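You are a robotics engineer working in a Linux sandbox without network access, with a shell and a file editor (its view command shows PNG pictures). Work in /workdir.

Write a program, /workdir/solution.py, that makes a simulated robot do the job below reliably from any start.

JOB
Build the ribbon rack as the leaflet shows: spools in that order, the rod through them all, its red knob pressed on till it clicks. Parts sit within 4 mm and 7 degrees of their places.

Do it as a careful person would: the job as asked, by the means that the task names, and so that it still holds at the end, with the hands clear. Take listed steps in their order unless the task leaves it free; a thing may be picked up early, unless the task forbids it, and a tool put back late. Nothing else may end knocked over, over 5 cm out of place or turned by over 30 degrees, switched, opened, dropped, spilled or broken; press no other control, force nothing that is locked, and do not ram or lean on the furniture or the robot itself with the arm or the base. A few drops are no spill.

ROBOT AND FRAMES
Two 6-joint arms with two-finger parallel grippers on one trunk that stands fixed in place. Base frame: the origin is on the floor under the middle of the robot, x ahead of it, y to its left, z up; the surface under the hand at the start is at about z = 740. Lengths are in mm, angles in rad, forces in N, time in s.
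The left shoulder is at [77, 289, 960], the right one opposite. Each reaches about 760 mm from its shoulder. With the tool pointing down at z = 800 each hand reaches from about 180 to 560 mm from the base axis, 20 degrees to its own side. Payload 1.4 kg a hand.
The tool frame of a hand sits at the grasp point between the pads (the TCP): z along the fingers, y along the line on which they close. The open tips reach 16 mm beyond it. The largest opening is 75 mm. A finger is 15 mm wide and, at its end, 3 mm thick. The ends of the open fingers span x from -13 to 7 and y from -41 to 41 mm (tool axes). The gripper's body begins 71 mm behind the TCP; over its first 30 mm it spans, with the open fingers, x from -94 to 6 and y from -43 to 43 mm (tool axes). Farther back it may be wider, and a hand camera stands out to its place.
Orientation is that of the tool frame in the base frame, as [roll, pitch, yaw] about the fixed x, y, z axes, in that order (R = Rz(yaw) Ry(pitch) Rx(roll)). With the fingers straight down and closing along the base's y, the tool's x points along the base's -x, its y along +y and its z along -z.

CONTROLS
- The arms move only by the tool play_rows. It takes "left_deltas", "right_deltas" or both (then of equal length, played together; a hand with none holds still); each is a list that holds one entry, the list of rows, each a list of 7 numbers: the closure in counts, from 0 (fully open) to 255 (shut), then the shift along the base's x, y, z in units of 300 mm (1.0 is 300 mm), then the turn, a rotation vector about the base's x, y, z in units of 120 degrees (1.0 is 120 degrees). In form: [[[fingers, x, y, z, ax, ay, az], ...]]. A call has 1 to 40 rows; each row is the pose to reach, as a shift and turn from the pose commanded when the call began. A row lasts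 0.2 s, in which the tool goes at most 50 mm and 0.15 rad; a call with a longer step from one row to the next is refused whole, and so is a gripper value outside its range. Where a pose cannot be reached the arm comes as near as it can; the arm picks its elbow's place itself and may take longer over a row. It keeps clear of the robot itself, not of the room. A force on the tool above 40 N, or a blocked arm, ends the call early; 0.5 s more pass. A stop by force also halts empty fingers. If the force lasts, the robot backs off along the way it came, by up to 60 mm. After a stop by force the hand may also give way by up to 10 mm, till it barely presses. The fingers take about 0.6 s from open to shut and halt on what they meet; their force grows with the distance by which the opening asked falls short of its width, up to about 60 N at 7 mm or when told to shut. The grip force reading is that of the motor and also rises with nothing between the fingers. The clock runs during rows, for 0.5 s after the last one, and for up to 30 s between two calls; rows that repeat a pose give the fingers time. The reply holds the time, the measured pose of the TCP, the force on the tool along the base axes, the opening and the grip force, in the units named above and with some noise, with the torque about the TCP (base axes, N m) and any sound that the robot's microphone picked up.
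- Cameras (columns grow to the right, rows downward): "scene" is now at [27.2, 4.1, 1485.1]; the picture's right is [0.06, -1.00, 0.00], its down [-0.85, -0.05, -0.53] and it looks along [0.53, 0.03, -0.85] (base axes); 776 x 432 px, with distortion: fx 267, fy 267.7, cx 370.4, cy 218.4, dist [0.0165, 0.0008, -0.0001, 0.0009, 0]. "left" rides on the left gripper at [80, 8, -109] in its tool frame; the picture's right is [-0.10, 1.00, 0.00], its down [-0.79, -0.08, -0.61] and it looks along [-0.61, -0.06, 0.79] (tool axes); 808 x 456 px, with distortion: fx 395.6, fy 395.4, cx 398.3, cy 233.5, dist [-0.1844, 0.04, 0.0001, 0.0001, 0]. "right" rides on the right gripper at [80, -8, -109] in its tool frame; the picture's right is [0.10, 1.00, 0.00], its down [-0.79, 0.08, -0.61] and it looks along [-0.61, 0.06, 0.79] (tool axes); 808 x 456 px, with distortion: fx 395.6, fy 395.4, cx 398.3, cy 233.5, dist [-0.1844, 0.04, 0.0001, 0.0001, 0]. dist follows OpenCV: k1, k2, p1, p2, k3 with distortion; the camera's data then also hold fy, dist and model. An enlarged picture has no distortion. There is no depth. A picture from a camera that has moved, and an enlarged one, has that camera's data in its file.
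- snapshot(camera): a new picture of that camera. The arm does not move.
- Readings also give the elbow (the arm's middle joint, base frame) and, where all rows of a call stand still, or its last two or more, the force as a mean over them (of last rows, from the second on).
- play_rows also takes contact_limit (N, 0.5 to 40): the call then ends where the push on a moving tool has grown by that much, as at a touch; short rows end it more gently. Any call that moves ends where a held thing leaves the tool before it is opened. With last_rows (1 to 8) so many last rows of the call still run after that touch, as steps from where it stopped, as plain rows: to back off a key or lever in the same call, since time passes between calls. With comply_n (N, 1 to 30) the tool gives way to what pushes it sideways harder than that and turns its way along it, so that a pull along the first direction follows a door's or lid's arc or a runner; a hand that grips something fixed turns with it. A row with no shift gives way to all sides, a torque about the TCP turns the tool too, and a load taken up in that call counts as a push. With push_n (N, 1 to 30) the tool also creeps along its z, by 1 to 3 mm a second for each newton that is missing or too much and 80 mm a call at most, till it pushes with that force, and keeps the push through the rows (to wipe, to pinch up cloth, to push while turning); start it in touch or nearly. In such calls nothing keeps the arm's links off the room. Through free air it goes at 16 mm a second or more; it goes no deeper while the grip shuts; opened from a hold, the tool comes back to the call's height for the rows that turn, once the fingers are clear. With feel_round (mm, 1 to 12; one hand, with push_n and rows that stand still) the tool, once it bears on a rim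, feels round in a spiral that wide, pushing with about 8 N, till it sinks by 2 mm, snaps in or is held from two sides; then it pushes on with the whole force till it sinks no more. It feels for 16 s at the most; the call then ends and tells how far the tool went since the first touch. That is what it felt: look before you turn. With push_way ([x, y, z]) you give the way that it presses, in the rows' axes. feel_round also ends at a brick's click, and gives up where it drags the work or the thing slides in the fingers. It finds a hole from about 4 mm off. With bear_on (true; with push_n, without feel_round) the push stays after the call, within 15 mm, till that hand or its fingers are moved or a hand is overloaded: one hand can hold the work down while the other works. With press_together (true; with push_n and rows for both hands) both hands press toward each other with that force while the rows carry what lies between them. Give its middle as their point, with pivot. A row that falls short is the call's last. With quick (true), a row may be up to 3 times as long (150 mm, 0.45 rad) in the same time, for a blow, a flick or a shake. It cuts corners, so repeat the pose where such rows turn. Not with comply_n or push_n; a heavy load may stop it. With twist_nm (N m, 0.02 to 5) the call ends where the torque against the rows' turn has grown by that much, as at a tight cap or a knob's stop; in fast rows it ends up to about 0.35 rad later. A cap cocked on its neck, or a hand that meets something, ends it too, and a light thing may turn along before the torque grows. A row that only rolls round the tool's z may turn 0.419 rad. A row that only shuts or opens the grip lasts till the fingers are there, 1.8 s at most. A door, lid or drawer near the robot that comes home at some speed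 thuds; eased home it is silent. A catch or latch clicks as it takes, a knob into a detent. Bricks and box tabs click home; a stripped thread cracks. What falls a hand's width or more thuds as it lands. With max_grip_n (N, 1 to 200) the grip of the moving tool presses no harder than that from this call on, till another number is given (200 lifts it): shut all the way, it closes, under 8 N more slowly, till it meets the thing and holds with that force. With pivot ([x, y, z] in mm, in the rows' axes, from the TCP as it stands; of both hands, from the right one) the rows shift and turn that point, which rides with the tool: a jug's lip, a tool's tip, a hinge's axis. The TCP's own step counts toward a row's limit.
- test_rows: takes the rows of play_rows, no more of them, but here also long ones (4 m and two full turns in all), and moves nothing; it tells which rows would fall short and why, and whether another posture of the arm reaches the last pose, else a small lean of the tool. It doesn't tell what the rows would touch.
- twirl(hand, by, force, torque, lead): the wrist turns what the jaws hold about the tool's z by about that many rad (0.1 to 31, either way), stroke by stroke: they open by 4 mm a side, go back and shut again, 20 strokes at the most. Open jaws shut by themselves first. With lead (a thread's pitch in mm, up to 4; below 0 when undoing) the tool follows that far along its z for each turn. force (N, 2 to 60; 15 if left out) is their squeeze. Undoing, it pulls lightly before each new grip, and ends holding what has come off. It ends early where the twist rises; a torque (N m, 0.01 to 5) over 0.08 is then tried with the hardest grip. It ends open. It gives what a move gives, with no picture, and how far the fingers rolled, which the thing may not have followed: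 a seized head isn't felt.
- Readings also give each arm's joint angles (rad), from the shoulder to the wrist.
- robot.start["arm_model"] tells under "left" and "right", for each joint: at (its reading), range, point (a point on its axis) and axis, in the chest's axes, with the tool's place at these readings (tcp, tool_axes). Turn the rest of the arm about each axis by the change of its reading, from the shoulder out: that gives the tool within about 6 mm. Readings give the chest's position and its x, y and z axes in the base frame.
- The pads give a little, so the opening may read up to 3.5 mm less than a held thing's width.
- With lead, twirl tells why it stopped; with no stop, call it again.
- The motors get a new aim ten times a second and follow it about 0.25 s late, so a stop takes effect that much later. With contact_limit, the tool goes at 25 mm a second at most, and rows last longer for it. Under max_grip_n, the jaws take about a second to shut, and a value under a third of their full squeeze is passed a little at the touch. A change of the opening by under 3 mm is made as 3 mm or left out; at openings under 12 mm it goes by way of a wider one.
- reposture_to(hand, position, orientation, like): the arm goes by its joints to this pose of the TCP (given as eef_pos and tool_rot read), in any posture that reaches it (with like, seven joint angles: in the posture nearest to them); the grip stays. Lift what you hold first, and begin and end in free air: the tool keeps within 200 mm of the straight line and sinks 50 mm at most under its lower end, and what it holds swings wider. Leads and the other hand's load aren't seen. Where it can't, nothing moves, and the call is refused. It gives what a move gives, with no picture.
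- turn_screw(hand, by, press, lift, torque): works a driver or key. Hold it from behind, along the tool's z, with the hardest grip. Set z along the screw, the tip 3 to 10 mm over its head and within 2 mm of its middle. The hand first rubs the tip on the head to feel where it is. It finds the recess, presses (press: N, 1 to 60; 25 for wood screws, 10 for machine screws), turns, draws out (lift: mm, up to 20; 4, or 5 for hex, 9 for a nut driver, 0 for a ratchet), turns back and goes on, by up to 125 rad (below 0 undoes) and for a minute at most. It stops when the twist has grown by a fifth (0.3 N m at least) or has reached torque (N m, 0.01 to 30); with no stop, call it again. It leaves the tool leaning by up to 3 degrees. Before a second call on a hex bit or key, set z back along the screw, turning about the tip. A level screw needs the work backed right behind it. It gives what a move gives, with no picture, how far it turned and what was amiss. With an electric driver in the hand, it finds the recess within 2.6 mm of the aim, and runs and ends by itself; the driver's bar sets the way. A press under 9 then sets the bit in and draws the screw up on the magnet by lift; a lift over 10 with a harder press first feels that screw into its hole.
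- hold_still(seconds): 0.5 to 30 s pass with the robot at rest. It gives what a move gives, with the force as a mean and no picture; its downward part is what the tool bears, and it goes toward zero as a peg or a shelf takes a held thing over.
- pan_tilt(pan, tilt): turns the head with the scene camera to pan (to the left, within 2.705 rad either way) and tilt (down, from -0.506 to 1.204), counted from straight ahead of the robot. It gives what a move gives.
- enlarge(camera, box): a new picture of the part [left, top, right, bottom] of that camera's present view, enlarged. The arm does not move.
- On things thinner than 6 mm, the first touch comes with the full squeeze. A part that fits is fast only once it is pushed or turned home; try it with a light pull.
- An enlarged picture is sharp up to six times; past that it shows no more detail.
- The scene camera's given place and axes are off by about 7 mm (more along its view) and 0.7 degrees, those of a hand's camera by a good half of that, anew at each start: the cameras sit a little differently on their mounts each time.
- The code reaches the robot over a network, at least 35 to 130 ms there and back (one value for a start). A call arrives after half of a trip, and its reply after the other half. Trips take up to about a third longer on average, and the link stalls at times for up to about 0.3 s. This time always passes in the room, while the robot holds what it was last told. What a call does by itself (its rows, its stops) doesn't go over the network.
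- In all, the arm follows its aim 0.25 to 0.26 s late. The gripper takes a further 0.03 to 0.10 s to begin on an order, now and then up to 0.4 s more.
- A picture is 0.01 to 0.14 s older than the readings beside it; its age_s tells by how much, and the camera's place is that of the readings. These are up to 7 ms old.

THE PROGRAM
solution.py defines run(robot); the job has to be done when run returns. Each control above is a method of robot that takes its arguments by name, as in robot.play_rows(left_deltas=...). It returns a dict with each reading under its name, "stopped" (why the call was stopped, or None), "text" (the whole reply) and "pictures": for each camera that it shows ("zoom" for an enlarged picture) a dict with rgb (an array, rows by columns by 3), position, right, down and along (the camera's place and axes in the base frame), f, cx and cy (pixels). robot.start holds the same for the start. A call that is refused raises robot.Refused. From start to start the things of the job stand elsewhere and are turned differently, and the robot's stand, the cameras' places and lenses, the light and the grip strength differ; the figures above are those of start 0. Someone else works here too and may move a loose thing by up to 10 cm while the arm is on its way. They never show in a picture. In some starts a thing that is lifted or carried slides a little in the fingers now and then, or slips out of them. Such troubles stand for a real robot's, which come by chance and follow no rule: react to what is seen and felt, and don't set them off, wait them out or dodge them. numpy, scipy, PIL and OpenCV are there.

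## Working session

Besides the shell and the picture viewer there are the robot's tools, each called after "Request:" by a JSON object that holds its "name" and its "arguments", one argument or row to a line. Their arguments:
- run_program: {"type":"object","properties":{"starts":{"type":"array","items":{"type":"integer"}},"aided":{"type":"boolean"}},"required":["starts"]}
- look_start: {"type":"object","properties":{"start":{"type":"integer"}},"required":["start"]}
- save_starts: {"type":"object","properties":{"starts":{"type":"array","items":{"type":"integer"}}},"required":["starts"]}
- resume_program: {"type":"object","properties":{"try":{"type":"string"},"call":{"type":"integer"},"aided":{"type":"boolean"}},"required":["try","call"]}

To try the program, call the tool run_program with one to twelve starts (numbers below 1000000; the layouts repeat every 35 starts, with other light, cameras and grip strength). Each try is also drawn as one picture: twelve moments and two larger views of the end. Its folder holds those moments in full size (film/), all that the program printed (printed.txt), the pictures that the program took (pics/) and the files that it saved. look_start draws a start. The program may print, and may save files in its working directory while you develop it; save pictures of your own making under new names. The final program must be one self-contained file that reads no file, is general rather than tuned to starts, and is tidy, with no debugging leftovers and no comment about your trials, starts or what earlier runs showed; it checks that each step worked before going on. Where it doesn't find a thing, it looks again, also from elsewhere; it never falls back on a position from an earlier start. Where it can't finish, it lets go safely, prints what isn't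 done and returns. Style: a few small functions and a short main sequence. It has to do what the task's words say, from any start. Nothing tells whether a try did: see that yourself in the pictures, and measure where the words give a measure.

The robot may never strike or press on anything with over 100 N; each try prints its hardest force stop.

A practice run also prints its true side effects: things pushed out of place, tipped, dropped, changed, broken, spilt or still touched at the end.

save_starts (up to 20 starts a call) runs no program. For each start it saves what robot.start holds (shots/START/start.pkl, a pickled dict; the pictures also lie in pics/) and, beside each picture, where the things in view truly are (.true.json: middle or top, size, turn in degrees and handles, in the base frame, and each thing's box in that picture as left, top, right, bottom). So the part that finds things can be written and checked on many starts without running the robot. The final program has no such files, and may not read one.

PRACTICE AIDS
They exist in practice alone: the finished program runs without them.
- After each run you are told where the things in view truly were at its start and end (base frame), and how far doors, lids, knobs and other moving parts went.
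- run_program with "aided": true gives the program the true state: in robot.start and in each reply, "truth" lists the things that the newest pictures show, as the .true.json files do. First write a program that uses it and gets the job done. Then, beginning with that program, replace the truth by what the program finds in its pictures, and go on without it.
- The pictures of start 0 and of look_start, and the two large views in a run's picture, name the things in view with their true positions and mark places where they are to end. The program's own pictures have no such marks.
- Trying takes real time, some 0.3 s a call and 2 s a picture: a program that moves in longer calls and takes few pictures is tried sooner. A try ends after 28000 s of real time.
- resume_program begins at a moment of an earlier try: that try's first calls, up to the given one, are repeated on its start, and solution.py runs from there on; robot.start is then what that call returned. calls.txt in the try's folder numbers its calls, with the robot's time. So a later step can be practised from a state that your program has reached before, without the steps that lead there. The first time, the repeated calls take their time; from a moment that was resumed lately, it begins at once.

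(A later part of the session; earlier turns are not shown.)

Request:
{"name": "run_program", "arguments": {
  "starts": [71,72,73,74,77,78,79,80],
  "aided": true
}}

```text
start 71: the program ran to its end; ended at 316 s after 211 calls; force stops 0; side effects: none; picture: runs/055_start71/film.png
truly, at the start (base frame, mm): ribbon rack base middle [441.0, 114.0, 759.0], turned -41.0 degrees; red ribbon spool middle [435.0, 385.0, 773.0], turned 5.0 degrees; yellow ribbon spool middle [297.0, 474.0, 773.0], turned 5.0 degrees; teal ribbon spool middle [427.0, 484.0, 773.0], turned 5.0 degrees; purple ribbon spool middle [305.0, 374.0, 773.0], turned 5.0 degrees; white rack end middle [461.0, -95.0, 781.0], turned -84.0 degrees; white rack end middle [467.0, -155.0, 781.0], turned -84.0 degrees; wooden ribbon rod middle [328.0, -164.0, 760.0], turned -81.0 degrees; red end knob middle [424.0, -220.0, 754.0], turned -84.0 degrees; ribbon spool tray middle [366.0, 429.0, 749.0], turned -85.0 degrees; ribbon rod tray middle [397.0, -157.0, 748.0], turned -84.0 degrees; iron type holder middle [590.0, 390.0, 750.0], turned -90.0 degrees; roller handle middle [590.0, -111.0, 765.0], turned -90.0 degrees
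truly, at the end (base frame, mm): ribbon rack base middle [423.0, 110.0, 759.0], turned -70.0 degrees; red ribbon spool middle [435.0, 385.0, 773.0], turned 5.0 degrees; yellow ribbon spool middle [297.0, 474.0, 773.0], turned 5.0 degrees; teal ribbon spool middle [427.0, 484.0, 773.0], turned 5.0 degrees; purple ribbon spool middle [305.0, 374.0, 773.0], turned 5.0 degrees; white rack end middle [444.0, 55.0, 781.0], turned -70.0 degrees; white rack end middle [265.0, 93.0, 768.0], turned -63.0 degrees; wooden ribbon rod middle [328.0, -164.0, 760.0], turned -81.0 degrees; red end knob middle [424.0, -220.0, 754.0], turned -84.0 degrees; ribbon spool tray middle [366.0, 429.0, 749.0], turned -85.0 degrees; iron type holder middle [590.0, 390.0, 750.0], turned -90.0 degrees; ribbon rod tray middle [397.0, -157.0, 748.0], turned -84.0 degrees
[129] INJECT end [400. 172. 872.]
[133] Trouble: the end left the right hand.
[152] Trouble: the end is not where it was expected.
[172] Trouble: the end is not where it was expected.
[190] Trouble: the end is not where it was expected.
[208] Trouble: the end is not where it was expected.
[208] Not done: second end, spool 1, spool 2, spool 3, spool 4, rod, knob, last look.
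[210] VERDICT BAD [237.1 371.4 387.5 331.8 292.1 263.3   0.9 156.2]

start 72: the program ran to its end; ended at 270 s after 228 calls; force stops 0; side effects: rr end b is still touched; picture: runs/055_start72/film.png
truly, at the start (base frame, mm): ribbon rack base middle [554.0, -60.0, 759.0], turned -158.0 degrees; red ribbon spool middle [568.0, 232.0, 773.0], turned 4.0 degrees; yellow ribbon spool middle [431.0, 323.0, 773.0], turned 4.0 degrees; teal ribbon spool middle [561.0, 332.0, 773.0], turned 4.0 degrees; purple ribbon spool middle [438.0, 224.0, 773.0], turned 4.0 degrees; white rack end middle [598.0, -234.0, 781.0], turned -95.0 degrees; white rack end middle [593.0, -293.0, 781.0], turned -95.0 degrees; wooden ribbon rod middle [454.0, -276.0, 760.0], turned -92.0 degrees; red end knob middle [538.0, -349.0, 754.0], turned -95.0 degrees; ribbon spool tray middle [500.0, 278.0, 749.0], turned -86.0 degrees; ribbon rod tray middle [524.0, -282.0, 748.0], turned -95.0 degrees
truly, at the end (base frame, mm): ribbon rack base middle [424.0, -19.0, 759.0], turned -81.0 degrees; red ribbon spool middle [568.0, 232.0, 773.0], turned 4.0 degrees; yellow ribbon spool middle [431.0, 323.0, 773.0], turned 4.0 degrees; teal ribbon spool middle [561.0, 332.0, 773.0], turned 4.0 degrees; purple ribbon spool middle [438.0, 224.0, 773.0], turned 4.0 degrees; white rack end middle [433.0, -77.0, 781.0], turned -81.0 degrees; white rack end middle [62.0, -74.0, 167.0], turned -47.0 degrees; wooden ribbon rod middle [454.0, -276.0, 760.0], turned -88.0 degrees; red end knob middle [538.0, -349.0, 754.0], turned -95.0 degrees; ribbon spool tray middle [500.0, 278.0, 749.0], turned -86.0 degrees; ribbon rod tray middle [524.0, -282.0, 748.0], turned -95.0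 degrees
[144] INJECT end [443.  -0. 873.]
[148] Trouble: the end left the right hand.
[166] Trouble: not to be seen: end.
[185] Trouble: not to be seen: end.
[204] Trouble: not to be seen: end.
[223] Trouble: not to be seen: end.
[223] Not done: second end, spool 1, spool 2, spool 3, spool 4, rod, knob, last look.
[227] VERDICT BAD [258.2 328.5 389.3 285.3 261.2 278.2   0.4 651.6]

start 73: the program ran to its end; ended at 278 s after 171 calls; force stops 0; side effects: none; picture: runs/055_start73/film.png
truly, at the start (base frame, mm): ribbon rack base middle [401.0, 59.0, 759.0], turned 110.0 degrees; red ribbon spool middle [410.0, 274.0, 773.0], turned -2.0 degrees; yellow ribbon spool middle [284.0, 378.0, 773.0], turned -2.0 degrees; teal ribbon spool middle [414.0, 373.0, 773.0], turned -2.0 degrees; purple ribbon spool middle [280.0, 278.0, 773.0], turned -2.0 degrees; white rack end middle [428.0, -211.0, 781.0], turned -86.0 degrees; white rack end middle [433.0, -271.0, 781.0], turned -86.0 degrees; wooden ribbon rod middle [293.0, -277.0, 760.0], turned -82.0 degrees; red end knob middle [388.0, -335.0, 754.0], turned -86.0 degrees; ribbon spool tray middle [347.0, 326.0, 749.0], turned -92.0 degrees; ribbon rod tray middle [363.0, -272.0, 748.0], turned -86.0 degrees; iron type holder middle [590.0, 290.0, 750.0], turned -90.0 degrees; roller handle middle [590.0, -211.0, 765.0], turned -90.0 degrees
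truly, at the end (base frame, mm): ribbon rack base middle [392.0, -24.0, 759.0], turned -82.0 degrees; red ribbon spool middle [410.0, 274.0, 773.0], turned -2.0 degrees; yellow ribbon spool middle [284.0, 378.0, 773.0], turned -2.0 degrees; teal ribbon spool middle [414.0, 373.0, 773.0], turned -2.0 degrees; purple ribbon spool middle [280.0, 278.0, 773.0], turned -2.0 degrees; white rack end middle [428.0, -211.0, 781.0], turned -86.0 degrees; white rack end middle [433.0, -271.0, 781.0], turned -86.0 degrees; wooden ribbon rod middle [293.0, -277.0, 760.0], turned -82.0 degrees; red end knob middle [388.0, -335.0, 754.0], turned -86.0 degrees; ribbon spool tray middle [347.0, 326.0, 749.0], turned -92.0 degrees; ribbon rod tray middle [363.0, -272.0, 748.0], turned -86.0 degrees; iron type holder middle [590.0, 290.0, 750.0], turned -90.0 degrees
solution.py:891: RuntimeWarning: divide by zero encountered in divide
  cost[some] = np.where(np.minimum(room, heights.min(axis=1)) > 1, 5 / room, np.inf)
[99] Trouble: the end is not where it was expected.
[118] Trouble: the end is not where it was expected.
[135] Trouble: the end is out of reach.
[152] Trouble: the end is out of reach.
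[168] Trouble: the end is out of reach.
[168] Not done: first end, second end, spool 1, spool 2, spool 3, spool 4, rod, knob, last look.
[170] VERDICT BAD [257.6 402.5 411.7 363.9 274.  240.1 131.5 191.4]

start 74: the program ran to its end; ended at 747 s after 608 calls; force stops 0; side effects: none; picture: runs/055_start74/film.png
truly, at the start (base frame, mm): ribbon rack base middle [452.0, 99.0, 759.0], turned 7.0 degrees; red ribbon spool middle [467.0, 321.0, 773.0], turned 0.0 degrees; yellow ribbon spool middle [336.0, 420.0, 773.0], turned 0.0 degrees; teal ribbon spool middle [466.0, 421.0, 773.0], turned 0.0 degrees; purple ribbon spool middle [337.0, 320.0, 773.0], turned 0.0 degrees; white rack end middle [477.0, -175.0, 781.0], turned -84.0 degrees; white rack end middle [483.0, -235.0, 781.0], turned -84.0 degrees; wooden ribbon rod middle [343.0, -244.0, 760.0], turned -81.0 degrees; red end knob middle [439.0, -299.0, 754.0], turned -84.0 degrees; ribbon rod tray middle [413.0, -237.0, 748.0], turned -84.0 degrees; ribbon spool tray middle [401.0, 370.0, 749.0], turned -90.0 degrees; roller handle middle [640.0, -161.0, 765.0], turned -90.0 degrees; iron type holder middle [640.0, 340.0, 750.0], turned -90.0 degrees
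truly, at the end (base frame, mm): ribbon rack base middle [386.0, 10.0, 759.0], turned -80.0 degrees; red ribbon spool middle [379.0, 51.0, 787.0], turned 10.0 degrees; yellow ribbon spool middle [383.0, 24.0, 788.0], turned -170.0 degrees; teal ribbon spool middle [388.0, -4.0, 787.0], turned -170.0 degrees; purple ribbon spool middle [393.0, -31.0, 787.0], turned 10.0 degrees; white rack end middle [396.0, -48.0, 781.0], turned -80.0 degrees; white rack end middle [376.0, 68.0, 781.0], turned -80.0 degrees; wooden ribbon rod middle [385.0, 11.0, 787.0], turned -170.0 degrees; red end knob middle [399.0, -64.0, 787.0], turned -170.0 degrees; ribbon spool tray middle [402.0, 370.0, 749.0], turned -90.0 degrees; ribbon rod tray middle [413.0, -237.0, 748.0], turned -84.0 degrees
[74] INJECT end [ 473. -174.  871.]
[78] Trouble: the end left the right hand.
[203] INJECT red spool [418. 194. 885.]
[207] Trouble: the red spool left the left hand.
[607] VERDICT good [1.  0.7 0.7 1.  1.3 1.2 0.3 0.3]

start 77: the program ran to its end; ended at 652 s after 554 calls; force stops 0; side effects: none; picture: runs/055_start77/film.png
truly, at the start (base frame, mm): ribbon rack base middle [489.0, 58.0, 759.0], turned 65.0 degrees; red ribbon spool middle [463.0, 252.0, 773.0], turned 0.0 degrees; yellow ribbon spool middle [333.0, 351.0, 773.0], turned 0.0 degrees; teal ribbon spool middle [463.0, 352.0, 773.0], turned 0.0 degrees; purple ribbon spool middle [333.0, 251.0, 773.0], turned 0.0 degrees; white rack end middle [492.0, -227.0, 781.0], turned -95.0 degrees; white rack end middle [487.0, -287.0, 781.0], turned -95.0 degrees; wooden ribbon rod middle [348.0, -269.0, 760.0], turned -92.0 degrees; red end knob middle [432.0, -342.0, 754.0], turned -95.0 degrees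; ribbon spool tray middle [398.0, 302.0, 749.0], turned -90.0 degrees; ribbon rod tray middle [418.0, -275.0, 748.0], turned -95.0 degrees; iron type holder middle [640.0, 290.0, 750.0], turned -90.0 degrees; roller handle middle [640.0, -211.0, 765.0], turned -90.0 degrees
truly, at the end (base frame, mm): ribbon rack base middle [401.0, -2.0, 759.0], turned -79.0 degrees; red ribbon spool middle [393.0, 39.0, 787.0], turned -169.0 degrees; yellow ribbon spool middle [398.0, 12.0, 787.0], turned 11.0 degrees; teal ribbon spool middle [404.0, -15.0, 788.0], turned 11.0 degrees; purple ribbon spool middle [409.0, -43.0, 788.0], turned 11.0 degrees; white rack end middle [413.0, -60.0, 781.0], turned -79.0 degrees; white rack end middle [390.0, 56.0, 781.0], turned -79.0 degrees; wooden ribbon rod middle [401.0, -1.0, 787.0], turned -169.0 degrees; red end knob middle [416.0, -75.0, 787.0], turned -169.0 degrees; ribbon spool tray middle [398.0, 302.0, 749.0], turned -90.0 degrees; ribbon rod tray middle [418.0, -275.0, 748.0], turned -95.0 degrees
[76] INJECT end [ 488. -228.  823.]
[80] Trouble: the end left the right hand.
[193] INJECT red spool [462. 252. 886.]
[197] Trouble: the red spool left the left hand.
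[553] VERDICT good [0.8 0.6 1.  0.8 1.  1.3 0.7 0.3]

start 78: the program ran to its end; ended at 296 s after 247 calls; force stops 0; side effects: none; picture: runs/055_start78/film.png
truly, at the start (base frame, mm): ribbon rack base middle [506.0, 45.0, 759.0], turned 142.0 degrees; red ribbon spool middle [539.0, 260.0, 773.0], turned 1.0 degrees; yellow ribbon spool middle [406.0, 357.0, 773.0], turned 1.0 degrees; teal ribbon spool middle [536.0, 360.0, 773.0], turned 1.0 degrees; purple ribbon spool middle [409.0, 257.0, 773.0], turned 1.0 degrees; white rack end middle [563.0, -189.0, 781.0], turned -88.0 degrees; white rack end middle [566.0, -249.0, 781.0], turned -88.0 degrees; wooden ribbon rod middle [426.0, -250.0, 760.0], turned -84.0 degrees; red end knob middle [518.0, -311.0, 754.0], turned -88.0 degrees; ribbon rod tray middle [496.0, -247.0, 748.0], turned -88.0 degrees; ribbon spool tray middle [472.0, 308.0, 749.0], turned -89.0 degrees; roller handle middle [690.0, -211.0, 765.0], turned -90.0 degrees
truly, at the end (base frame, mm): ribbon rack base middle [401.0, 7.0, 759.0], turned -79.0 degrees; red ribbon spool middle [539.0, 260.0, 773.0], turned 1.0 degrees; yellow ribbon spool middle [406.0, 357.0, 773.0], turned 1.0 degrees; teal ribbon spool middle [536.0, 360.0, 773.0], turned 1.0 degrees; purple ribbon spool middle [409.0, 257.0, 773.0], turned 1.0 degrees; white rack end middle [412.0, -51.0, 781.0], turned -79.0 degrees; white rack end middle [329.0, -121.0, 768.0], turned -90.0 degrees; wooden ribbon rod middle [426.0, -250.0, 760.0], turned -80.0 degrees; red end knob middle [518.0, -311.0, 754.0], turned -88.0 degrees; ribbon spool tray middle [472.0, 308.0, 749.0], turned -89.0 degrees; ribbon rod tray middle [496.0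, -247.0, 748.0], turned -88.0 degrees
[162] INJECT end [ 500. -139.  871.]
[166] Trouble: the end left the right hand.
[185] Trouble: the end is not where it was expected.
[204] Trouble: the end is not where it was expected.
[223] Trouble: the end is not where it was expected.
[243] Trouble: the end is not where it was expected.
[243] Not done: second end, spool 1, spool 2, spool 3, spool 4, rod, knob, last look.
[246] VERDICT BAD [257.4 336.5 390.3 292.  260.7 267.7   0.3 109.6]

start 79: the program ran to its end; ended at 191 s after 163 calls; force stops 0; side effects: none; picture: runs/055_start79/film.png
truly, at the start (base frame, mm): ribbon rack base middle [437.0, 90.0, 759.0], turned -8.0 degrees; red ribbon spool middle [485.0, 273.0, 773.0], turned -4.0 degrees; yellow ribbon spool middle [362.0, 382.0, 773.0], turned -4.0 degrees; teal ribbon spool middle [492.0, 372.0, 773.0], turned -4.0 degrees; purple ribbon spool middle [355.0, 282.0, 773.0], turned -4.0 degrees; white rack end middle [505.0, -115.0, 781.0], turned -83.0 degrees; white rack end middle [512.0, -175.0, 781.0], turned -83.0 degrees; wooden ribbon rod middle [373.0, -187.0, 760.0], turned -80.0 degrees; red end knob middle [470.0, -240.0, 754.0], turned -83.0 degrees; ribbon spool tray middle [423.0, 327.0, 749.0], turned -94.0 degrees; ribbon rod tray middle [442.0, -178.0, 748.0], turned -83.0 degrees; iron type holder middle [640.0, 290.0, 750.0], turned -90.0 degrees
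truly, at the end (base frame, mm): ribbon rack base middle [408.0, 67.0, 759.0], turned -70.0 degrees; red ribbon spool middle [485.0, 273.0, 773.0], turned -4.0 degrees; yellow ribbon spool middle [362.0, 382.0, 773.0], turned -4.0 degrees; teal ribbon spool middle [492.0, 372.0, 773.0], turned -4.0 degrees; purple ribbon spool middle [355.0, 282.0, 773.0], turned -4.0 degrees; white rack end middle [542.0, -110.0, 774.0], turned -83.0 degrees; white rack end middle [512.0, -175.0, 781.0], turned -83.0 degrees; wooden ribbon rod middle [373.0, -187.0, 760.0], turned -69.0 degrees; red end knob middle [470.0, -240.0, 754.0], turned -83.0 degrees; ribbon spool tray middle [423.0, 327.0, 749.0], turned -94.0 degrees; ribbon rod tray middle [442.0, -178.0, 748.0], turned -83.0 degrees
[74] INJECT end [ 495. -116.  868.]
[78] Trouble: the end left the right hand.
[99] Trouble: the end is not where it was expected.
[119] Trouble: the end is not where it was expected.
[139] Trouble: the end is not where it was expected.
[159] Trouble: the end is not where it was expected.
[159] Not done: first end, second end, spool 1, spool 2, spool 3, spool 4, rod, knob, last look.
[162] VERDICT BAD [190.3 304.9 328.3 264.  258.8 242.2 166.7 204.5]

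start 80: the program ran to its end; ended at 738 s after 598 calls; force stops 0; side effects: none; picture: runs/055_start80/film.png
truly, at the start (base frame, mm): ribbon rack base middle [464.0, 31.0, 759.0], turned 63.0 degrees; red ribbon spool middle [480.0, 233.0, 773.0], turned 5.0 degrees; yellow ribbon spool middle [342.0, 322.0, 773.0], turned 5.0 degrees; teal ribbon spool middle [471.0, 332.0, 773.0], turned 5.0 degrees; purple ribbon spool middle [350.0, 222.0, 773.0], turned 5.0 degrees; white rack end middle [496.0, -196.0, 781.0], turned -79.0 degrees; white rack end middle [508.0, -255.0, 781.0], turned -79.0 degrees; wooden ribbon rod middle [369.0, -276.0, 760.0], turned -76.0 degrees; red end knob middle [470.0, -323.0, 754.0], turned -79.0 degrees; ribbon spool tray middle [411.0, 277.0, 749.0], turned -85.0 degrees; ribbon rod tray middle [438.0, -263.0, 748.0], turned -79.0 degrees; iron type holder middle [640.0, 240.0, 750.0], turned -90.0 degrees
truly, at the end (base frame, mm): ribbon rack base middle [393.0, -19.0, 759.0], turned -80.0 degrees; red ribbon spool middle [386.0, 22.0, 788.0], turned 10.0 degrees; yellow ribbon spool middle [390.0, -5.0, 788.0], turned 10.0 degrees; teal ribbon spool middle [395.0, -34.0, 787.0], turned -170.0 degrees; purple ribbon spool middle [400.0, -61.0, 788.0], turned 10.0 degrees; white rack end middle [402.0, -78.0, 781.0], turned -80.0 degrees; white rack end middle [383.0, 39.0, 781.0], turned 100.0 degrees; wooden ribbon rod middle [392.0, -18.0, 787.0], turned -170.0 degrees; red end knob middle [405.0, -92.0, 787.0], turned -170.0 degrees; ribbon spool tray middle [411.0, 277.0, 749.0], turned -85.0 degrees; ribbon rod tray middle [438.0, -263.0, 748.0], turned -79.0 degrees
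[123] INJECT end [382.  14. 874.]
[127] Trouble: the end left the right hand.
solution.py:891: RuntimeWarning: divide by zero encountered in divide
  cost[some] = np.where(np.minimum(room, heights.min(axis=1)) > 1, 5 / room, np.inf)
[278] INJECT yellow spool [349. 188. 886.]
[282] Trouble: the yellow spool left the left hand.
[597] VERDICT good [1.  0.7 1.3 0.7 1.3 1.4 1.5 0.3]
```

```bash
cd /workdir && ./build.sh && wc -l src/*.py solution.py && cat src/a_geometry.py src/b_shapes.py
```

```text
1591 solution.py
   104 src/a_geometry.py
   164 src/b_shapes.py
   152 src/c_pictures.py
   128 src/d_belief.py
   165 src/e_hand.py
   155 src/f_cell.py
   229 src/g_handling.py
   317 src/h_steps.py
    28 src/z_main.py
  1591 solution.py
  3033 total
"""Builds the ribbon rack: the ends into the base, the spools in the leaflet's order, the rod, the knob.

Each part is known as an edge model. A look lays that model on a picture, which corrects both the
part's pose and the error of the arm that carries the camera. Lengths are in mm. Poses are 4 x 4
matrices; a motion is a shift followed by a rotation vector; a spread is in mm and degrees.
The rack's own frame has x from the rod's head to the knob, and the label on the side of -y.
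"""
import copy
from collections import namedtuple

import cv2
import numpy as np
from scipy.spatial import ConvexHull
from scipy.spatial.transform import Rotation

inv, norm = np.linalg.inv, np.linalg.norm
X, Y, Z = np.eye(3)

TABLE, TRAY, RIM = 740., 746., 758.       # heights of the table, a tray's floor and its rim
TRUNK = (183., 878.)                      # how far ahead and how high the robot's own body reaches
CLEAR = 895.                              # height at which a hand and its load pass over everything
FEET, AXIS = 2., 46.                      # height of the base's feet, and of the rod's axis above them
SLOT, PITCH = 59., 28.25                  # half the distance of the ends; distance of the spools
ROD, HEAD = 141., 17.                     # lengths of the rod's shaft and head
TIP = ROD - SLOT - 4                      # where the rod's tip is when its head lies against the rack
PAD = np.array([-1.5, 0, 9])              # the middle of the pads in the tool frame


class Trouble(Exception):
    """A step went wrong and may be tried again."""


# ---------------------------------------------------------------- poses

def twist(motion):
    motion = np.asarray(motion, float)
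    T = np.tile(np.eye(4), motion.shape[:-1] + (1, 1))
    T[..., :3, :3], T[..., :3, 3] = Rotation.from_rotvec(motion[..., 3:]).as_matrix(), motion[..., :3]
    return T


def shift(x=0., y=0., z=0.):
    return twist([x, y, z, 0, 0, 0])


def turn(axis, degrees):
    return twist(np.multiply.outer(np.radians(degrees), np.r_[0, 0, 0, axis]))


def gap(goal, T):
    """The motion, along the parent's axes and about T's origin, that takes T to the goal."""
    R = goal[..., :3, :3] @ np.swapaxes(T[..., :3, :3], -1, -2)
    return np.concatenate([goal[..., :3, 3] - T[..., :3, 3], Rotation.from_matrix(R).as_rotvec()], axis=-1)


def nudge(T, motion):
    """The inverse of gap."""
    return twist(motion + np.r_[T[:3, 3], 0, 0, 0]) @ shift(*-T[:3, 3]) @ T


def path(poses, step, swing=.1):
    """Straight ways from each pose to the next, in steps of at most so many mm and rad."""
    steps = []
    for start, goal in zip(poses, poses[1:]):
        way = gap(goal, start)
        n = int(max(norm(way[:3]) / step, norm(way[3:]) / swing)) + 1
        steps += [nudge(start, way * k / n) for k in range(1, n + 1)]
    return steps


def adjoint(T):
    """Carries small motions from the frame T to its parent."""
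    R = T[:3, :3]
    return np.block([[R, np.cross(T[:3, 3], R.T).T], [0 * R, R]])


def apply(T, points):
    """The points as seen from the parent of a pose, or of each of many poses."""
    return np.asarray(points, float) @ np.swapaxes(T[..., :3, :3], -1, -2) + (T[:, None] if T.ndim > 2 else T)[..., :3, 3]


def unit(v):
    return v / np.maximum(norm(v, axis=-1, keepdims=True), 1e-9)


def angle(a, b):
    return np.degrees(np.arccos(np.clip(unit(a) @ unit(b), -1, 1)))


def heading(v):
    return np.degrees(np.arctan2(v[1], v[0]))


def grip(point, yaw, tilt):
    """The tool's pose with the pads at a point: fingers down, leaning toward the camera's side by tilt."""
    return shift(*point) @ turn(Z, yaw) @ turn(Y, 180 - tilt) @ shift(*-PAD)


def camera_pose(picture):
    T = shift(*picture['position'])
    T[:3, :3] = Rotation.from_matrix(np.transpose([picture[k] for k in ('right', 'down', 'along')])).as_matrix()
    return T


# ---------------------------------------------------------------- the shapes of the parts

def box(xs, ys, zs):
    return np.array([(x, y, z) for x in xs for y in ys for z in zs], float)


class Shape:
    """Edges that show in pictures, and convex solids that hide them. Round parts lie along x."""
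    SPACING = 1.5

    def __init__(self):
        self.points = self.ways = self.corners = np.zeros((0, 3))
        self.tubes, self.solids = [], []

    def steps(self, length, least=1):
        n = max(least, round(length / self.SPACING))
        return (np.arange(n) + .5) / n

    def add(self, points, ways):
        self.points, self.ways = np.vstack([self.points, points]), np.vstack([self.ways, ways])

    def line(self, *corners):
        corners = np.array(corners, float)
        for a, b in zip(corners, corners[1:]):
            t = self.steps(norm(b - a))
            self.add(a + np.outer(t, b - a), np.outer(t * 0 + 1, unit(b - a)))

    def ring(self, x, r, arc=2 * np.pi):
        a = arc * self.steps(arc * r, 28)
        self.add(np.c_[0 * a + x, r * np.cos(a), r * np.sin(a)], np.c_[0 * a, -np.sin(a), np.cos(a)])

    def tube(self, x0, x1, r):
        self.tubes.append((x0 + (x1 - x0) * self.steps(abs(x1 - x0), 2), r))

    def solid(self, corners):
        self.corners = np.vstack([self.corners, corners])
        self.solids.append(np.unique(ConvexHull(corners).equations.round(4), axis=0))

    def turned(self, *profile):
        a = np.linspace(0, 2 * np.pi, 20, endpoint=False)
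        self.solid(np.vstack([np.c_[0 * a + x, r * np.cos(a), r * np.sin(a)] for x, r in profile]))

    def edges(self, eye):
        """Points and directions of all edges, with the outlines of tubes as seen from the eye."""
        points, ways = [self.points], [self.ways]
        for x, r in self.tubes:
            for side in (1, -1):
                a = np.arctan2(eye[2], eye[1]) + side * np.arccos(r / max(r, norm(eye[1:])))
                points.append(np.c_[x, 0 * x + r * np.cos(a), 0 * x + r * np.sin(a)])
                ways.append(np.tile(X, (len(x), 1)))
        return np.vstack(points), np.vstack(ways)

    def hides(self, points, eye, grow):
        hidden = np.zeros(len(points), bool)
        for planes in self.solids:
            a = points @ planes[:, :3].T + planes[:, 3] - grow
            b = planes[:, :3] @ eye + planes[:, 3] - grow
            t = a / np.where(abs(a - b) < 1e-9, 1e-9, a - b)
            enter = np.where(a > 0, np.where(b > 0, 2, t), 0).max(axis=1)
            hidden |= enter < np.where((b > 0) & (a <= 0), t, 1).min(axis=1)
        return hidden

    def width(self, hold):
        """How far apart the fingers are when they hold the shape in this way."""
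        between = box((-6, -3, 0, 3, 6), np.arange(-40, 40, .25), (-6, -3, 0, 3, 6))
        inside = between[self.distance(apply(hold, PAD + between)) < 0, 1]
        return inside.max(initial=0) - inside.min(initial=0)

    def distance(self, points):
        return np.min([(points @ planes[:, :3].T + planes[:, 3]).max(axis=-1) for planes in self.solids], axis=0)


def base_shape():
    s = Shape()
    s.solid(box((-85, 85), (-44, 44), (0, 16)))
    s.solid(box((-70, 70), (-30, 30), (-FEET, 0)))
    for z in (0, 16):
        s.line((-85, -44, z), (85, -44, z), (85, 44, z), (-85, 44, z), (-85, -44, z))
    for a in (1, -1):
        rail = [(a * 28.75, 16), (a * 28.75, 29.6), (a * 23.7, 29.6), (a * 8.1, 18.65)]
        s.solid([(x, y, z) for x in (-53.6, 53.6) for y, z in rail + [(a * 8.1, 16)]])
        for y, z in rail:
            s.line((-53.6, y, z), (53.6, y, z))
        for x in (53.9, 64.2):
            s.line((a * x, -44, 16), (a * x, 44, 16))
        for b in (1, -1):
            s.line((a * 85, b * 44, 0), (a * 85, b * 44, 16))
            s.line((a * 54.8, b * 44, 16), (a * 54.8, b * 21.1, 16), (a * 63.3, b * 21.1, 16), (a * 63.3, b * 44, 16))
            s.line(*[(b * 53.6, y, z) for y, z in rail])
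    for x in (-PITCH, 0, PITCH):
        s.solid(np.vstack([box((x - 1.55, x + 1.55), (-22, 22), (16, 34)), box((x,), (-19, 19), (36,))]))
        s.line((x, -19, 36), (x, 19, 36))
        for a in (1, -1):
            s.line(*[(x + a * 1.55, y, z) for y, z in ((-22, 28.6), (-22, 34), (22, 34), (22, 28.6))])
            s.line((x - 1.55, a * 22, 34), (x + 1.55, a * 22, 34))
    return s


def end_shape():
    s = Shape()
    arch = [(28 * np.cos(a), 28 * np.sin(a)) for a in np.linspace(0, np.pi, 15)]
    s.solid([(x, y, z) for x in (-4, 4) for y, z in arch + [(28, -30), (-28, -30)]])
    s.solid(box((-4, 4), (-20, 20), (-42, -30)))
    s.tube(-4, 4, 28)
    foot = [(28, 0), (28, -30), (20, -30), (20, -42), (-20, -42), (-20, -30), (-28, -30), (-28, 0)]
    for a in (1, -1):
        s.ring(a * 4, 28, np.pi)
        s.ring(a * 4, 5.35)
        s.line(*[(a * 4, y, z) for y, z in foot])
        for y, z in ((28, -30), (20, -42)):
            s.line((-4, a * y, z), (4, a * y, z))
    return s


def spool_shape():
    s = Shape()
    s.turned((-10.35, 25.2), (10.35, 25.2))
    s.tube(-10.35, 10.35, 25.2)
    for a in (1, -1):
        s.turned((a * 10.35, 27), (a * 12, 27))
        for x, r in ((12, 27), (10.35, 27), (10.35, 25.2), (12, 18.4), (12, 11.25), (12, 7.5)):
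            s.ring(a * x, r)
    return s


def rod_shape():
    """The origin is at the tip."""
    s = Shape()
    shaft, head = [(0, 3), (-2, 5)], [(-ROD, 9), (-ROD - 2, 11), (-ROD - HEAD + 3, 11), (-ROD - HEAD, 8)]
    s.turned(*shaft, (-ROD, 5))
    s.turned(*head)
    s.tube(-2, -ROD, 5)
    s.tube(-ROD - 2, -ROD - HEAD + 3, 11)
    for x, r in shaft + head:
        s.ring(x, r)
    return s


def knob_shape():
    """The origin is at the mouth of the bore."""
    s = Shape()
    s.turned((0, 10.1), (.9, 11), (14, 11), (17, 7.9))
    s.tube(.9, 14, 11)
    for x, r in ((0, 5.23), (.9, 11), (11.35, 11), (14, 11), (17, 7.9)):
        s.ring(x, r)
    return s


def gripper_shape(opening):
    s = Shape()
    s.solid(box((-95, 7), (-58, 58), (-60, -100)))
    s.solid(box((-75, -12), (-32, 32), (-100, -250)))
    for a in (1, -1):
        def finger(*points):
            return [(x, a * (opening / 2 + y), z) for x, y, z in points]
        waist = [(5.5, 0, -11.6), (5.5, 7.6, -11.6), (-31, 0, -11.6), (-31, 5, -11.6)]
        s.solid(finger((5.1, 0, 16), (5.1, 3.2, 16), (-7.8, 0, 14.3), (-7.8, 3.2, 14.3), *waist))
        s.solid(finger(*waist, *box((6, -75), (0, 30), (-60,)), *box((-95,), (0, 30), (-47, -60))))
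        s.line(*finger((5.09, 3.18, 14.47), (5.47, 7.55, -11.57), (5.63, 19.85, -41.3)))
        s.line(*finger((5.09, 0, 15.97), (5.09, 3.18, 15.97)))
        s.line(*finger((5.09, 0, 15.47), (-7.8, 0, 14.26), (-44.1, 1.72, -27.5)))
    return s
```

```bash
cd /workdir && cat src/c_pictures.py src/d_belief.py
```

```text
# ---------------------------------------------------------------- laying shapes on pictures

GOOD, SURE = .5, .68                      # shares of a part's edges that show where it is seen, and seen well


class View:
    """An undistorted picture, the pose of its camera, and the shapes that may hide something in it."""
    CELL, TURNS = 3, 12

    def __init__(self, picture, T, blockers=(), faint=.008):
        self.rgb, self.T, self.blockers = picture['rgb'], T, blockers
        self.f, self.centre = picture['f'], np.array([picture['cx'], picture['cy']])
        self.size = np.array(self.rgb.shape[1::-1])
        log = cv2.GaussianBlur(np.log(self.rgb.astype(np.float32) + 25), (0, 0), .9)
        log = 2 * log - log.mean(axis=2, keepdims=True)
        self.gx, self.gy = (cv2.Sobel(log, cv2.CV_32F, dx, 1 - dx) / 8 for dx in (1, 0))
        self.faint = max(faint, 3 * np.median(norm(self.gx, axis=2)))
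        self.maps = np.array([self.edge_map(k * np.pi / self.TURNS) for k in range(self.TURNS)])

    def edge_map(self, a):
        """A coarse map of the edges whose normal has the direction a."""
        c = self.clarity(self.gx, self.gy, np.float32(np.cos(a)), np.float32(np.sin(a))) ** 2
        c = cv2.dilate(c / (c + np.float32(self.faint ** 2)), np.ones((3, 3)))
        return cv2.GaussianBlur(cv2.resize(c, tuple(self.size // self.CELL), interpolation=cv2.INTER_AREA), (0, 0), .7)

    @staticmethod
    def clarity(gx, gy, nx, ny):
        across, along = (np.sqrt(np.einsum('...i,...i', g, g)) for g in (gx * nx + gy * ny, gy * nx - gx * ny))
        return np.maximum(across - 1.5 * along, 0)

    def project(self, points):
        P = apply(inv(self.T), points)
        return self.f * P[..., :2] / np.maximum(P[..., 2:], 1) + self.centre

    def cast(self, pixel, height):
        """The point at this height that the pixel shows."""
        ray = self.T[:3, :3] @ np.r_[(pixel - self.centre) / self.f, 1]
        return self.T[:3, 3] + ray * (height - self.T[2, 3]) / ray[2]

    def colours(self, points, mask=None):
        u, v = np.moveaxis(np.clip(self.project(points).round().astype(int), 0, self.size - 1), -1, 0)
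        return (self.rgb if mask is None else mask)[v, u]

    def outline(self, shape, T):
        """The shape's visible edge points, their pixels, and the edges' normals in the picture."""
        eye = self.T[:3, 3]
        points, ways = shape.edges(apply(inv(T), eye))
        points, ways = apply(T, points), ways @ T[:3, :3].T
        uv = self.project(points)
        seen = ((uv > 4) & (uv < self.size - 5)).all(axis=1) & (norm(np.cross(ways, unit(points - eye)), axis=1) > .15)
        for other, pose, grow in [(shape, T, -.12), *self.blockers]:
            if other.solids:
                seen[seen] = ~other.hides(apply(inv(pose), points[seen]), apply(inv(pose), eye), grow)
        way = unit(self.project(points + .1 * ways) - uv)
        return points[seen], uv[seen], np.c_[-way[:, 1], way[:, 0]][seen]

    def crossings(self, uv, normals, reach):
        """The offsets of the picture's edges that cross each normal within reach, and their weights."""
        steps = np.arange(-reach, reach + 1.)
        at = (uv[:, None] + steps[:, None] * normals[:, None]).astype(np.float32)
        gx, gy = (cv2.remap(g, at[..., 0], at[..., 1], cv2.INTER_LINEAR) for g in (self.gx, self.gy))
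        c = self.clarity(gx, gy, normals[:, None, :1], normals[:, None, 1:])
        a, b, d = c[:, :-2], c[:, 1:-1], c[:, 2:]
        peak = (b > a) & (b >= d)
        offsets = steps[1:-1] + np.where(peak, (d - a) / np.maximum(2 * (2 * b - a - d), 1e-9), 0)
        return offsets, peak * b * b / (b * b + self.faint ** 2)

    def slopes(self, points, normals, T):
        """How many pixels the points go along their normals for a small motion of the pose T."""
        P = apply(inv(self.T), points)
        g = (self.f / P[:, 2:] * np.c_[normals, -(normals * P[:, :2]).sum(axis=1) / P[:, 2]]) @ self.T[:3, :3].T
        return np.c_[g, np.cross(points - T[:3, 3], g)]

    def shifts(self, shape, T, reach, count):
        """The pixel shifts within reach (mm) at which the outline matches best, each after its score."""
        points, uv, normals = self.outline(shape, T)
        if len(points) < 12:
            return []
        n = int(reach * self.f / apply(inv(self.T), points.mean(axis=0))[2] / self.CELL) + 1
        maps = np.pad(self.maps, ((0, 0), (n, n + 1), (n, n + 1)))
        kinds = np.round(np.arctan2(normals[:, 1], normals[:, 0]) / np.pi * self.TURNS).astype(int) % self.TURNS
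        some = np.linspace(0, len(uv) - 1, min(len(uv), 250)).astype(int)
        total = sum(maps[k, v:v + 2 * n + 1, u:u + 2 * n + 1] for k, (u, v) in zip(kinds[some], uv[some].astype(int) // self.CELL))
        v, u = np.nonzero(total == cv2.dilate(total, np.ones((5, 5))))
        return [(total[v[i], u[i]] / len(some), (np.array([u[i], v[i]]) - n) * self.CELL)
                for i in np.argsort(-total[v, u])[:count]]

    def fit(self, shape, expected, doubt, T):
        """Slides the shape from T onto the edges; gives the share that match, the pose and its covariance."""
        prior = inv(doubt)
        for blur in (4, 3, 2, 1.4, 1, 1):
            points, uv, normals = self.outline(shape, T)
            if len(points) < 12:
                return 0., T, doubt
            J, (offsets, weights) = self.slopes(points, normals, T), self.crossings(uv, normals, int(3 * blur) + 2)
            step = np.zeros(6)
            for _ in range(5):
                w = weights * np.exp(-.5 * ((offsets - (J @ step)[:, None]) / blur) ** 2)
                total = w.sum(axis=1)
                trust = total / (total + .3) / (4 + blur ** 2)
                H = J.T @ (trust[:, None] * J) + prior
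                step = np.linalg.solve(H, J.T @ (trust * (w * offsets).sum(axis=1) / (total + 1e-9)) - prior @ gap(T, expected))
            T = nudge(T, step)
        surprise = gap(T, expected) @ prior @ gap(T, expected)
        return (w.max(axis=1).sum() - surprise) / len(w), T, inv(H)

    def tinted(self, shape, T, colour):
        """The share of the shape's edges that have the colour beside them."""
        u, v = self.outline(shape, T)[1].round().astype(int).T
        return cv2.dilate(masks(self.rgb)[colour], np.ones((7, 7)))[v, u].sum() / max(len(u), 1)

    def pinned(self, shape, T):
        """The share of the shape's edges that match, in the direction in which the fewest do."""
        _, uv, normals = self.outline(shape, T)
        offsets, weights = self.crossings(uv, normals, 3)
        found = normals.T * (weights * np.exp(-.5 * offsets ** 2)).max(axis=1) @ normals
        return np.linalg.eigvals(np.linalg.solve(normals.T @ normals + np.eye(2), found)).real.min()

    def match(self, shape, poses, doubt, reach):
        """Fits near any of the poses, the best first: what fit gives, and that pose."""
        def fits(guesses, count):
            starts = [(score, pixels, T, pose) for T, pose in guesses for score, pixels in self.shifts(shape, T, reach, 3)]
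            for _, pixels, T, pose in sorted(starts, key=lambda start: -start[0])[:count]:
                J = self.slopes(np.tile(apply(T, shape.points.mean(axis=0)), (2, 1)), np.eye(2), T)[:, :3]
                way = doubt[:3, :3] @ J.T @ np.linalg.solve(J @ doubt[:3, :3] @ J.T, pixels)
                yield *self.fit(shape, pose, doubt, shift(*way) @ T), pose
        found = list(fits(zip(poses, poses), 3 if len(poses) == 1 else 6))
        if len(poses) == 1 and all(fit[0] < SURE for fit in found):
            errors = np.random.default_rng(0).multivariate_normal(np.zeros(6), 2 * doubt, 30, check_valid='ignore')
            found += fits([(nudge(poses[0], error), poses[0]) for error in errors], 4)
        return sorted(found, key=lambda fit: -fit[0])


HUES = {'table': (0, 0), 'wood': (.1, .14), 'white': (-.13, -.18), 'blue': (-.23, -.29),
        'red': (.7, -.3), 'yellow': (.03, .7), 'teal': (-.8, -.2), 'purple': (.15, -.8)}


def masks(rgb, table=(170, 142, 114)):
    """Which pixels have which colour; HUES are log(red / green) and log(green / blue), less the table's."""
    log = np.log((cv2.GaussianBlur(rgb.astype(np.float32), (0, 0), .8) + 3) / np.add(table, 3, dtype=np.float32))
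    nearest = np.argmin([(log[..., 0] - log[..., 1] - a) ** 2 + (log[..., 1] - log[..., 2] - b) ** 2
                         for a, b in HUES.values()], axis=0)
    found = {name: cv2.medianBlur((nearest == k).astype(np.uint8), 3) for k, name in enumerate(HUES)}
    return found | {'white': cv2.morphologyEx(found['white'], cv2.MORPH_OPEN, np.ones((4, 4)))}


def blobs(mask):
    """The area and the middle of each patch of a mask, the largest first."""
    _, _, stats, middles = cv2.connectedComponentsWithStats(cv2.morphologyEx(mask, cv2.MORPH_CLOSE, np.ones((3, 3))))
    return sorted(zip(stats[1:, cv2.CC_STAT_AREA], middles[1:]), key=lambda blob: -blob[0])


# ---------------------------------------------------------------- what is believed about the room

def covariance(spread):
    return np.diag(np.r_[spread[:3], np.radians(spread[3:])] ** 2)


class Belief:
    """One Kalman filter for the parts' poses, the head camera's pose and the arms' joint offsets."""

    def __init__(self):
        self.members, self.P = [], np.zeros((0, 0))

    def join(self, member):
        member.slot = slice(len(self.P), len(self.P) + 6)
        self.members.append(member)
        self.P = np.pad(self.P, (0, 6))

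    def doubt(self, member, extra, afresh=False):
        if afresh:
            self.P[member.slot] = self.P[:, member.slot] = 0
        self.P[member.slot, member.slot] += extra

    def relative(self, thing, camera):
        """How the errors of all members move the thing against the camera."""
        A = np.zeros((6, len(self.P)))
        for member, sign in ((thing, 1), (camera, -1)):
            while member is not None:
                A[:, member.slot] += sign * adjoint(shift(*-thing.pose[:3, 3])) @ member.leverage()
                member = member.parent
        return A

    def correct(self, thing, camera, seen, before, after):
        """Takes in that the camera saw the thing at a pose, which narrowed its covariance."""
        seen = inv(camera.pose) @ seen
        gain = self.P @ self.relative(thing, camera).T @ inv(before)
        self.P -= gain @ (before - after) @ gain.T
        change = gain @ gap(camera.pose @ seen, thing.pose)
        for member in self.members:
            member.adjust(change[member.slot])


class Body:
    """Something with an uncertain pose: in the room, in a hand or in the rack."""

    def __init__(self, belief):
        self.belief, self.parent, self.local = belief, None, shift(400, 0, TABLE)
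        belief.join(self)

    @property
    def frame(self):
        return np.eye(4) if self.parent is None else self.parent.pose

    @property
    def pose(self):
        return self.frame @ self.local

    def leverage(self):
        return adjoint(self.frame @ shift(*self.local[:3, 3]))

    def adjust(self, motion):
        self.local = nudge(self.local, motion)

    def doubt(self, spread, about=None, afresh=False):
        lever = adjoint(shift(*(0 * X if about is None else about - self.local[:3, 3])))
        self.belief.doubt(self, lever @ covariance(spread) @ lever.T, afresh)

    def put(self, parent, local, spread, about=None):
        self.parent, self.local = parent, local
        self.doubt(spread, about, afresh=True)


class Part(Body):
    """rests: the ways it can lie on a surface; turns: the turns that leave its shape the same."""

    def __init__(self, belief, name, colour, shape, area, rests, turns, tint=0.):
        super().__init__(belief)
        self.name, self.colour, self.shape, self.area = name, colour, shape, area
        self.rests, self.turns, self.tint, self.lost = rests, turns, tint, True
        self.middle = (shape.corners.min(axis=0) + shape.corners.max(axis=0)) / 2
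        self.radius = norm(shape.corners - self.middle, axis=1).max()

    @property
    def centre(self):
        return apply(self.pose, self.middle)

    def lying(self, spot, surface):
        """All the poses in which it could rest with its middle over the spot."""
        poses = []
        for rest, span in self.rests:
            T = shift(0, 0, surface - apply(rest, self.shape.corners)[:, 2].min()) @ shift(*-apply(rest, self.middle)[:2]) @ rest
            poses += list(shift(*spot[:2]) @ turn(Z, np.arange(0, span, 400 / self.radius)) @ T)
        return poses


class Lens:
    """The optics of one camera."""

    def __init__(self, robot, name):
        self.robot, self.name, self.data = robot, name, robot.start['pictures'][name]

    def picture(self, eye, points, margin):
        """An enlarged picture of the points, with a margin (mm) round them."""
        P = apply(inv(eye), points)
        depth = np.maximum(P[:, 2:], 30)
        xy, f, size = P[:, :2] / depth, self.data['f'], np.array(self.data['rgb'].shape[1::-1])
        r2, (k1, k2) = (xy ** 2).sum(axis=1, keepdims=True), self.data.get('dist', (0, 0))[:2]
        uv = np.clip([self.data['cx'], self.data['cy']] + f * xy * (1 + k1 * r2 + k2 * r2 ** 2), 0, size)
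        share = ((np.ptp(uv, axis=0) + 2 * margin * f / depth.mean()) / size).max()
        half = size * np.clip(share, max(1 / 6, .16 * f / depth.mean()), 1) / 2
        middle = np.clip((uv.min(axis=0) + uv.max(axis=0)) / 2, half, size - half)
        corners = [int(n) for n in np.r_[middle - half, middle + half]]
        return self.robot.enlarge(camera=self.name, box=corners)['pictures']['zoom']


class Head(Body):
    def __init__(self, robot, belief):
        super().__init__(belief)
        self.robot, self.lens = robot, Lens(robot, 'scene')

    @property
    def eye(self):
        return self.pose

    def aim(self, pan, tilt):
        self.robot.pan_tilt(pan=pan, tilt=tilt)
        self.put(None, camera_pose(self.robot.snapshot(camera='scene')['pictures']['scene']), (5, 5, 7, .6, .6, .6))
```

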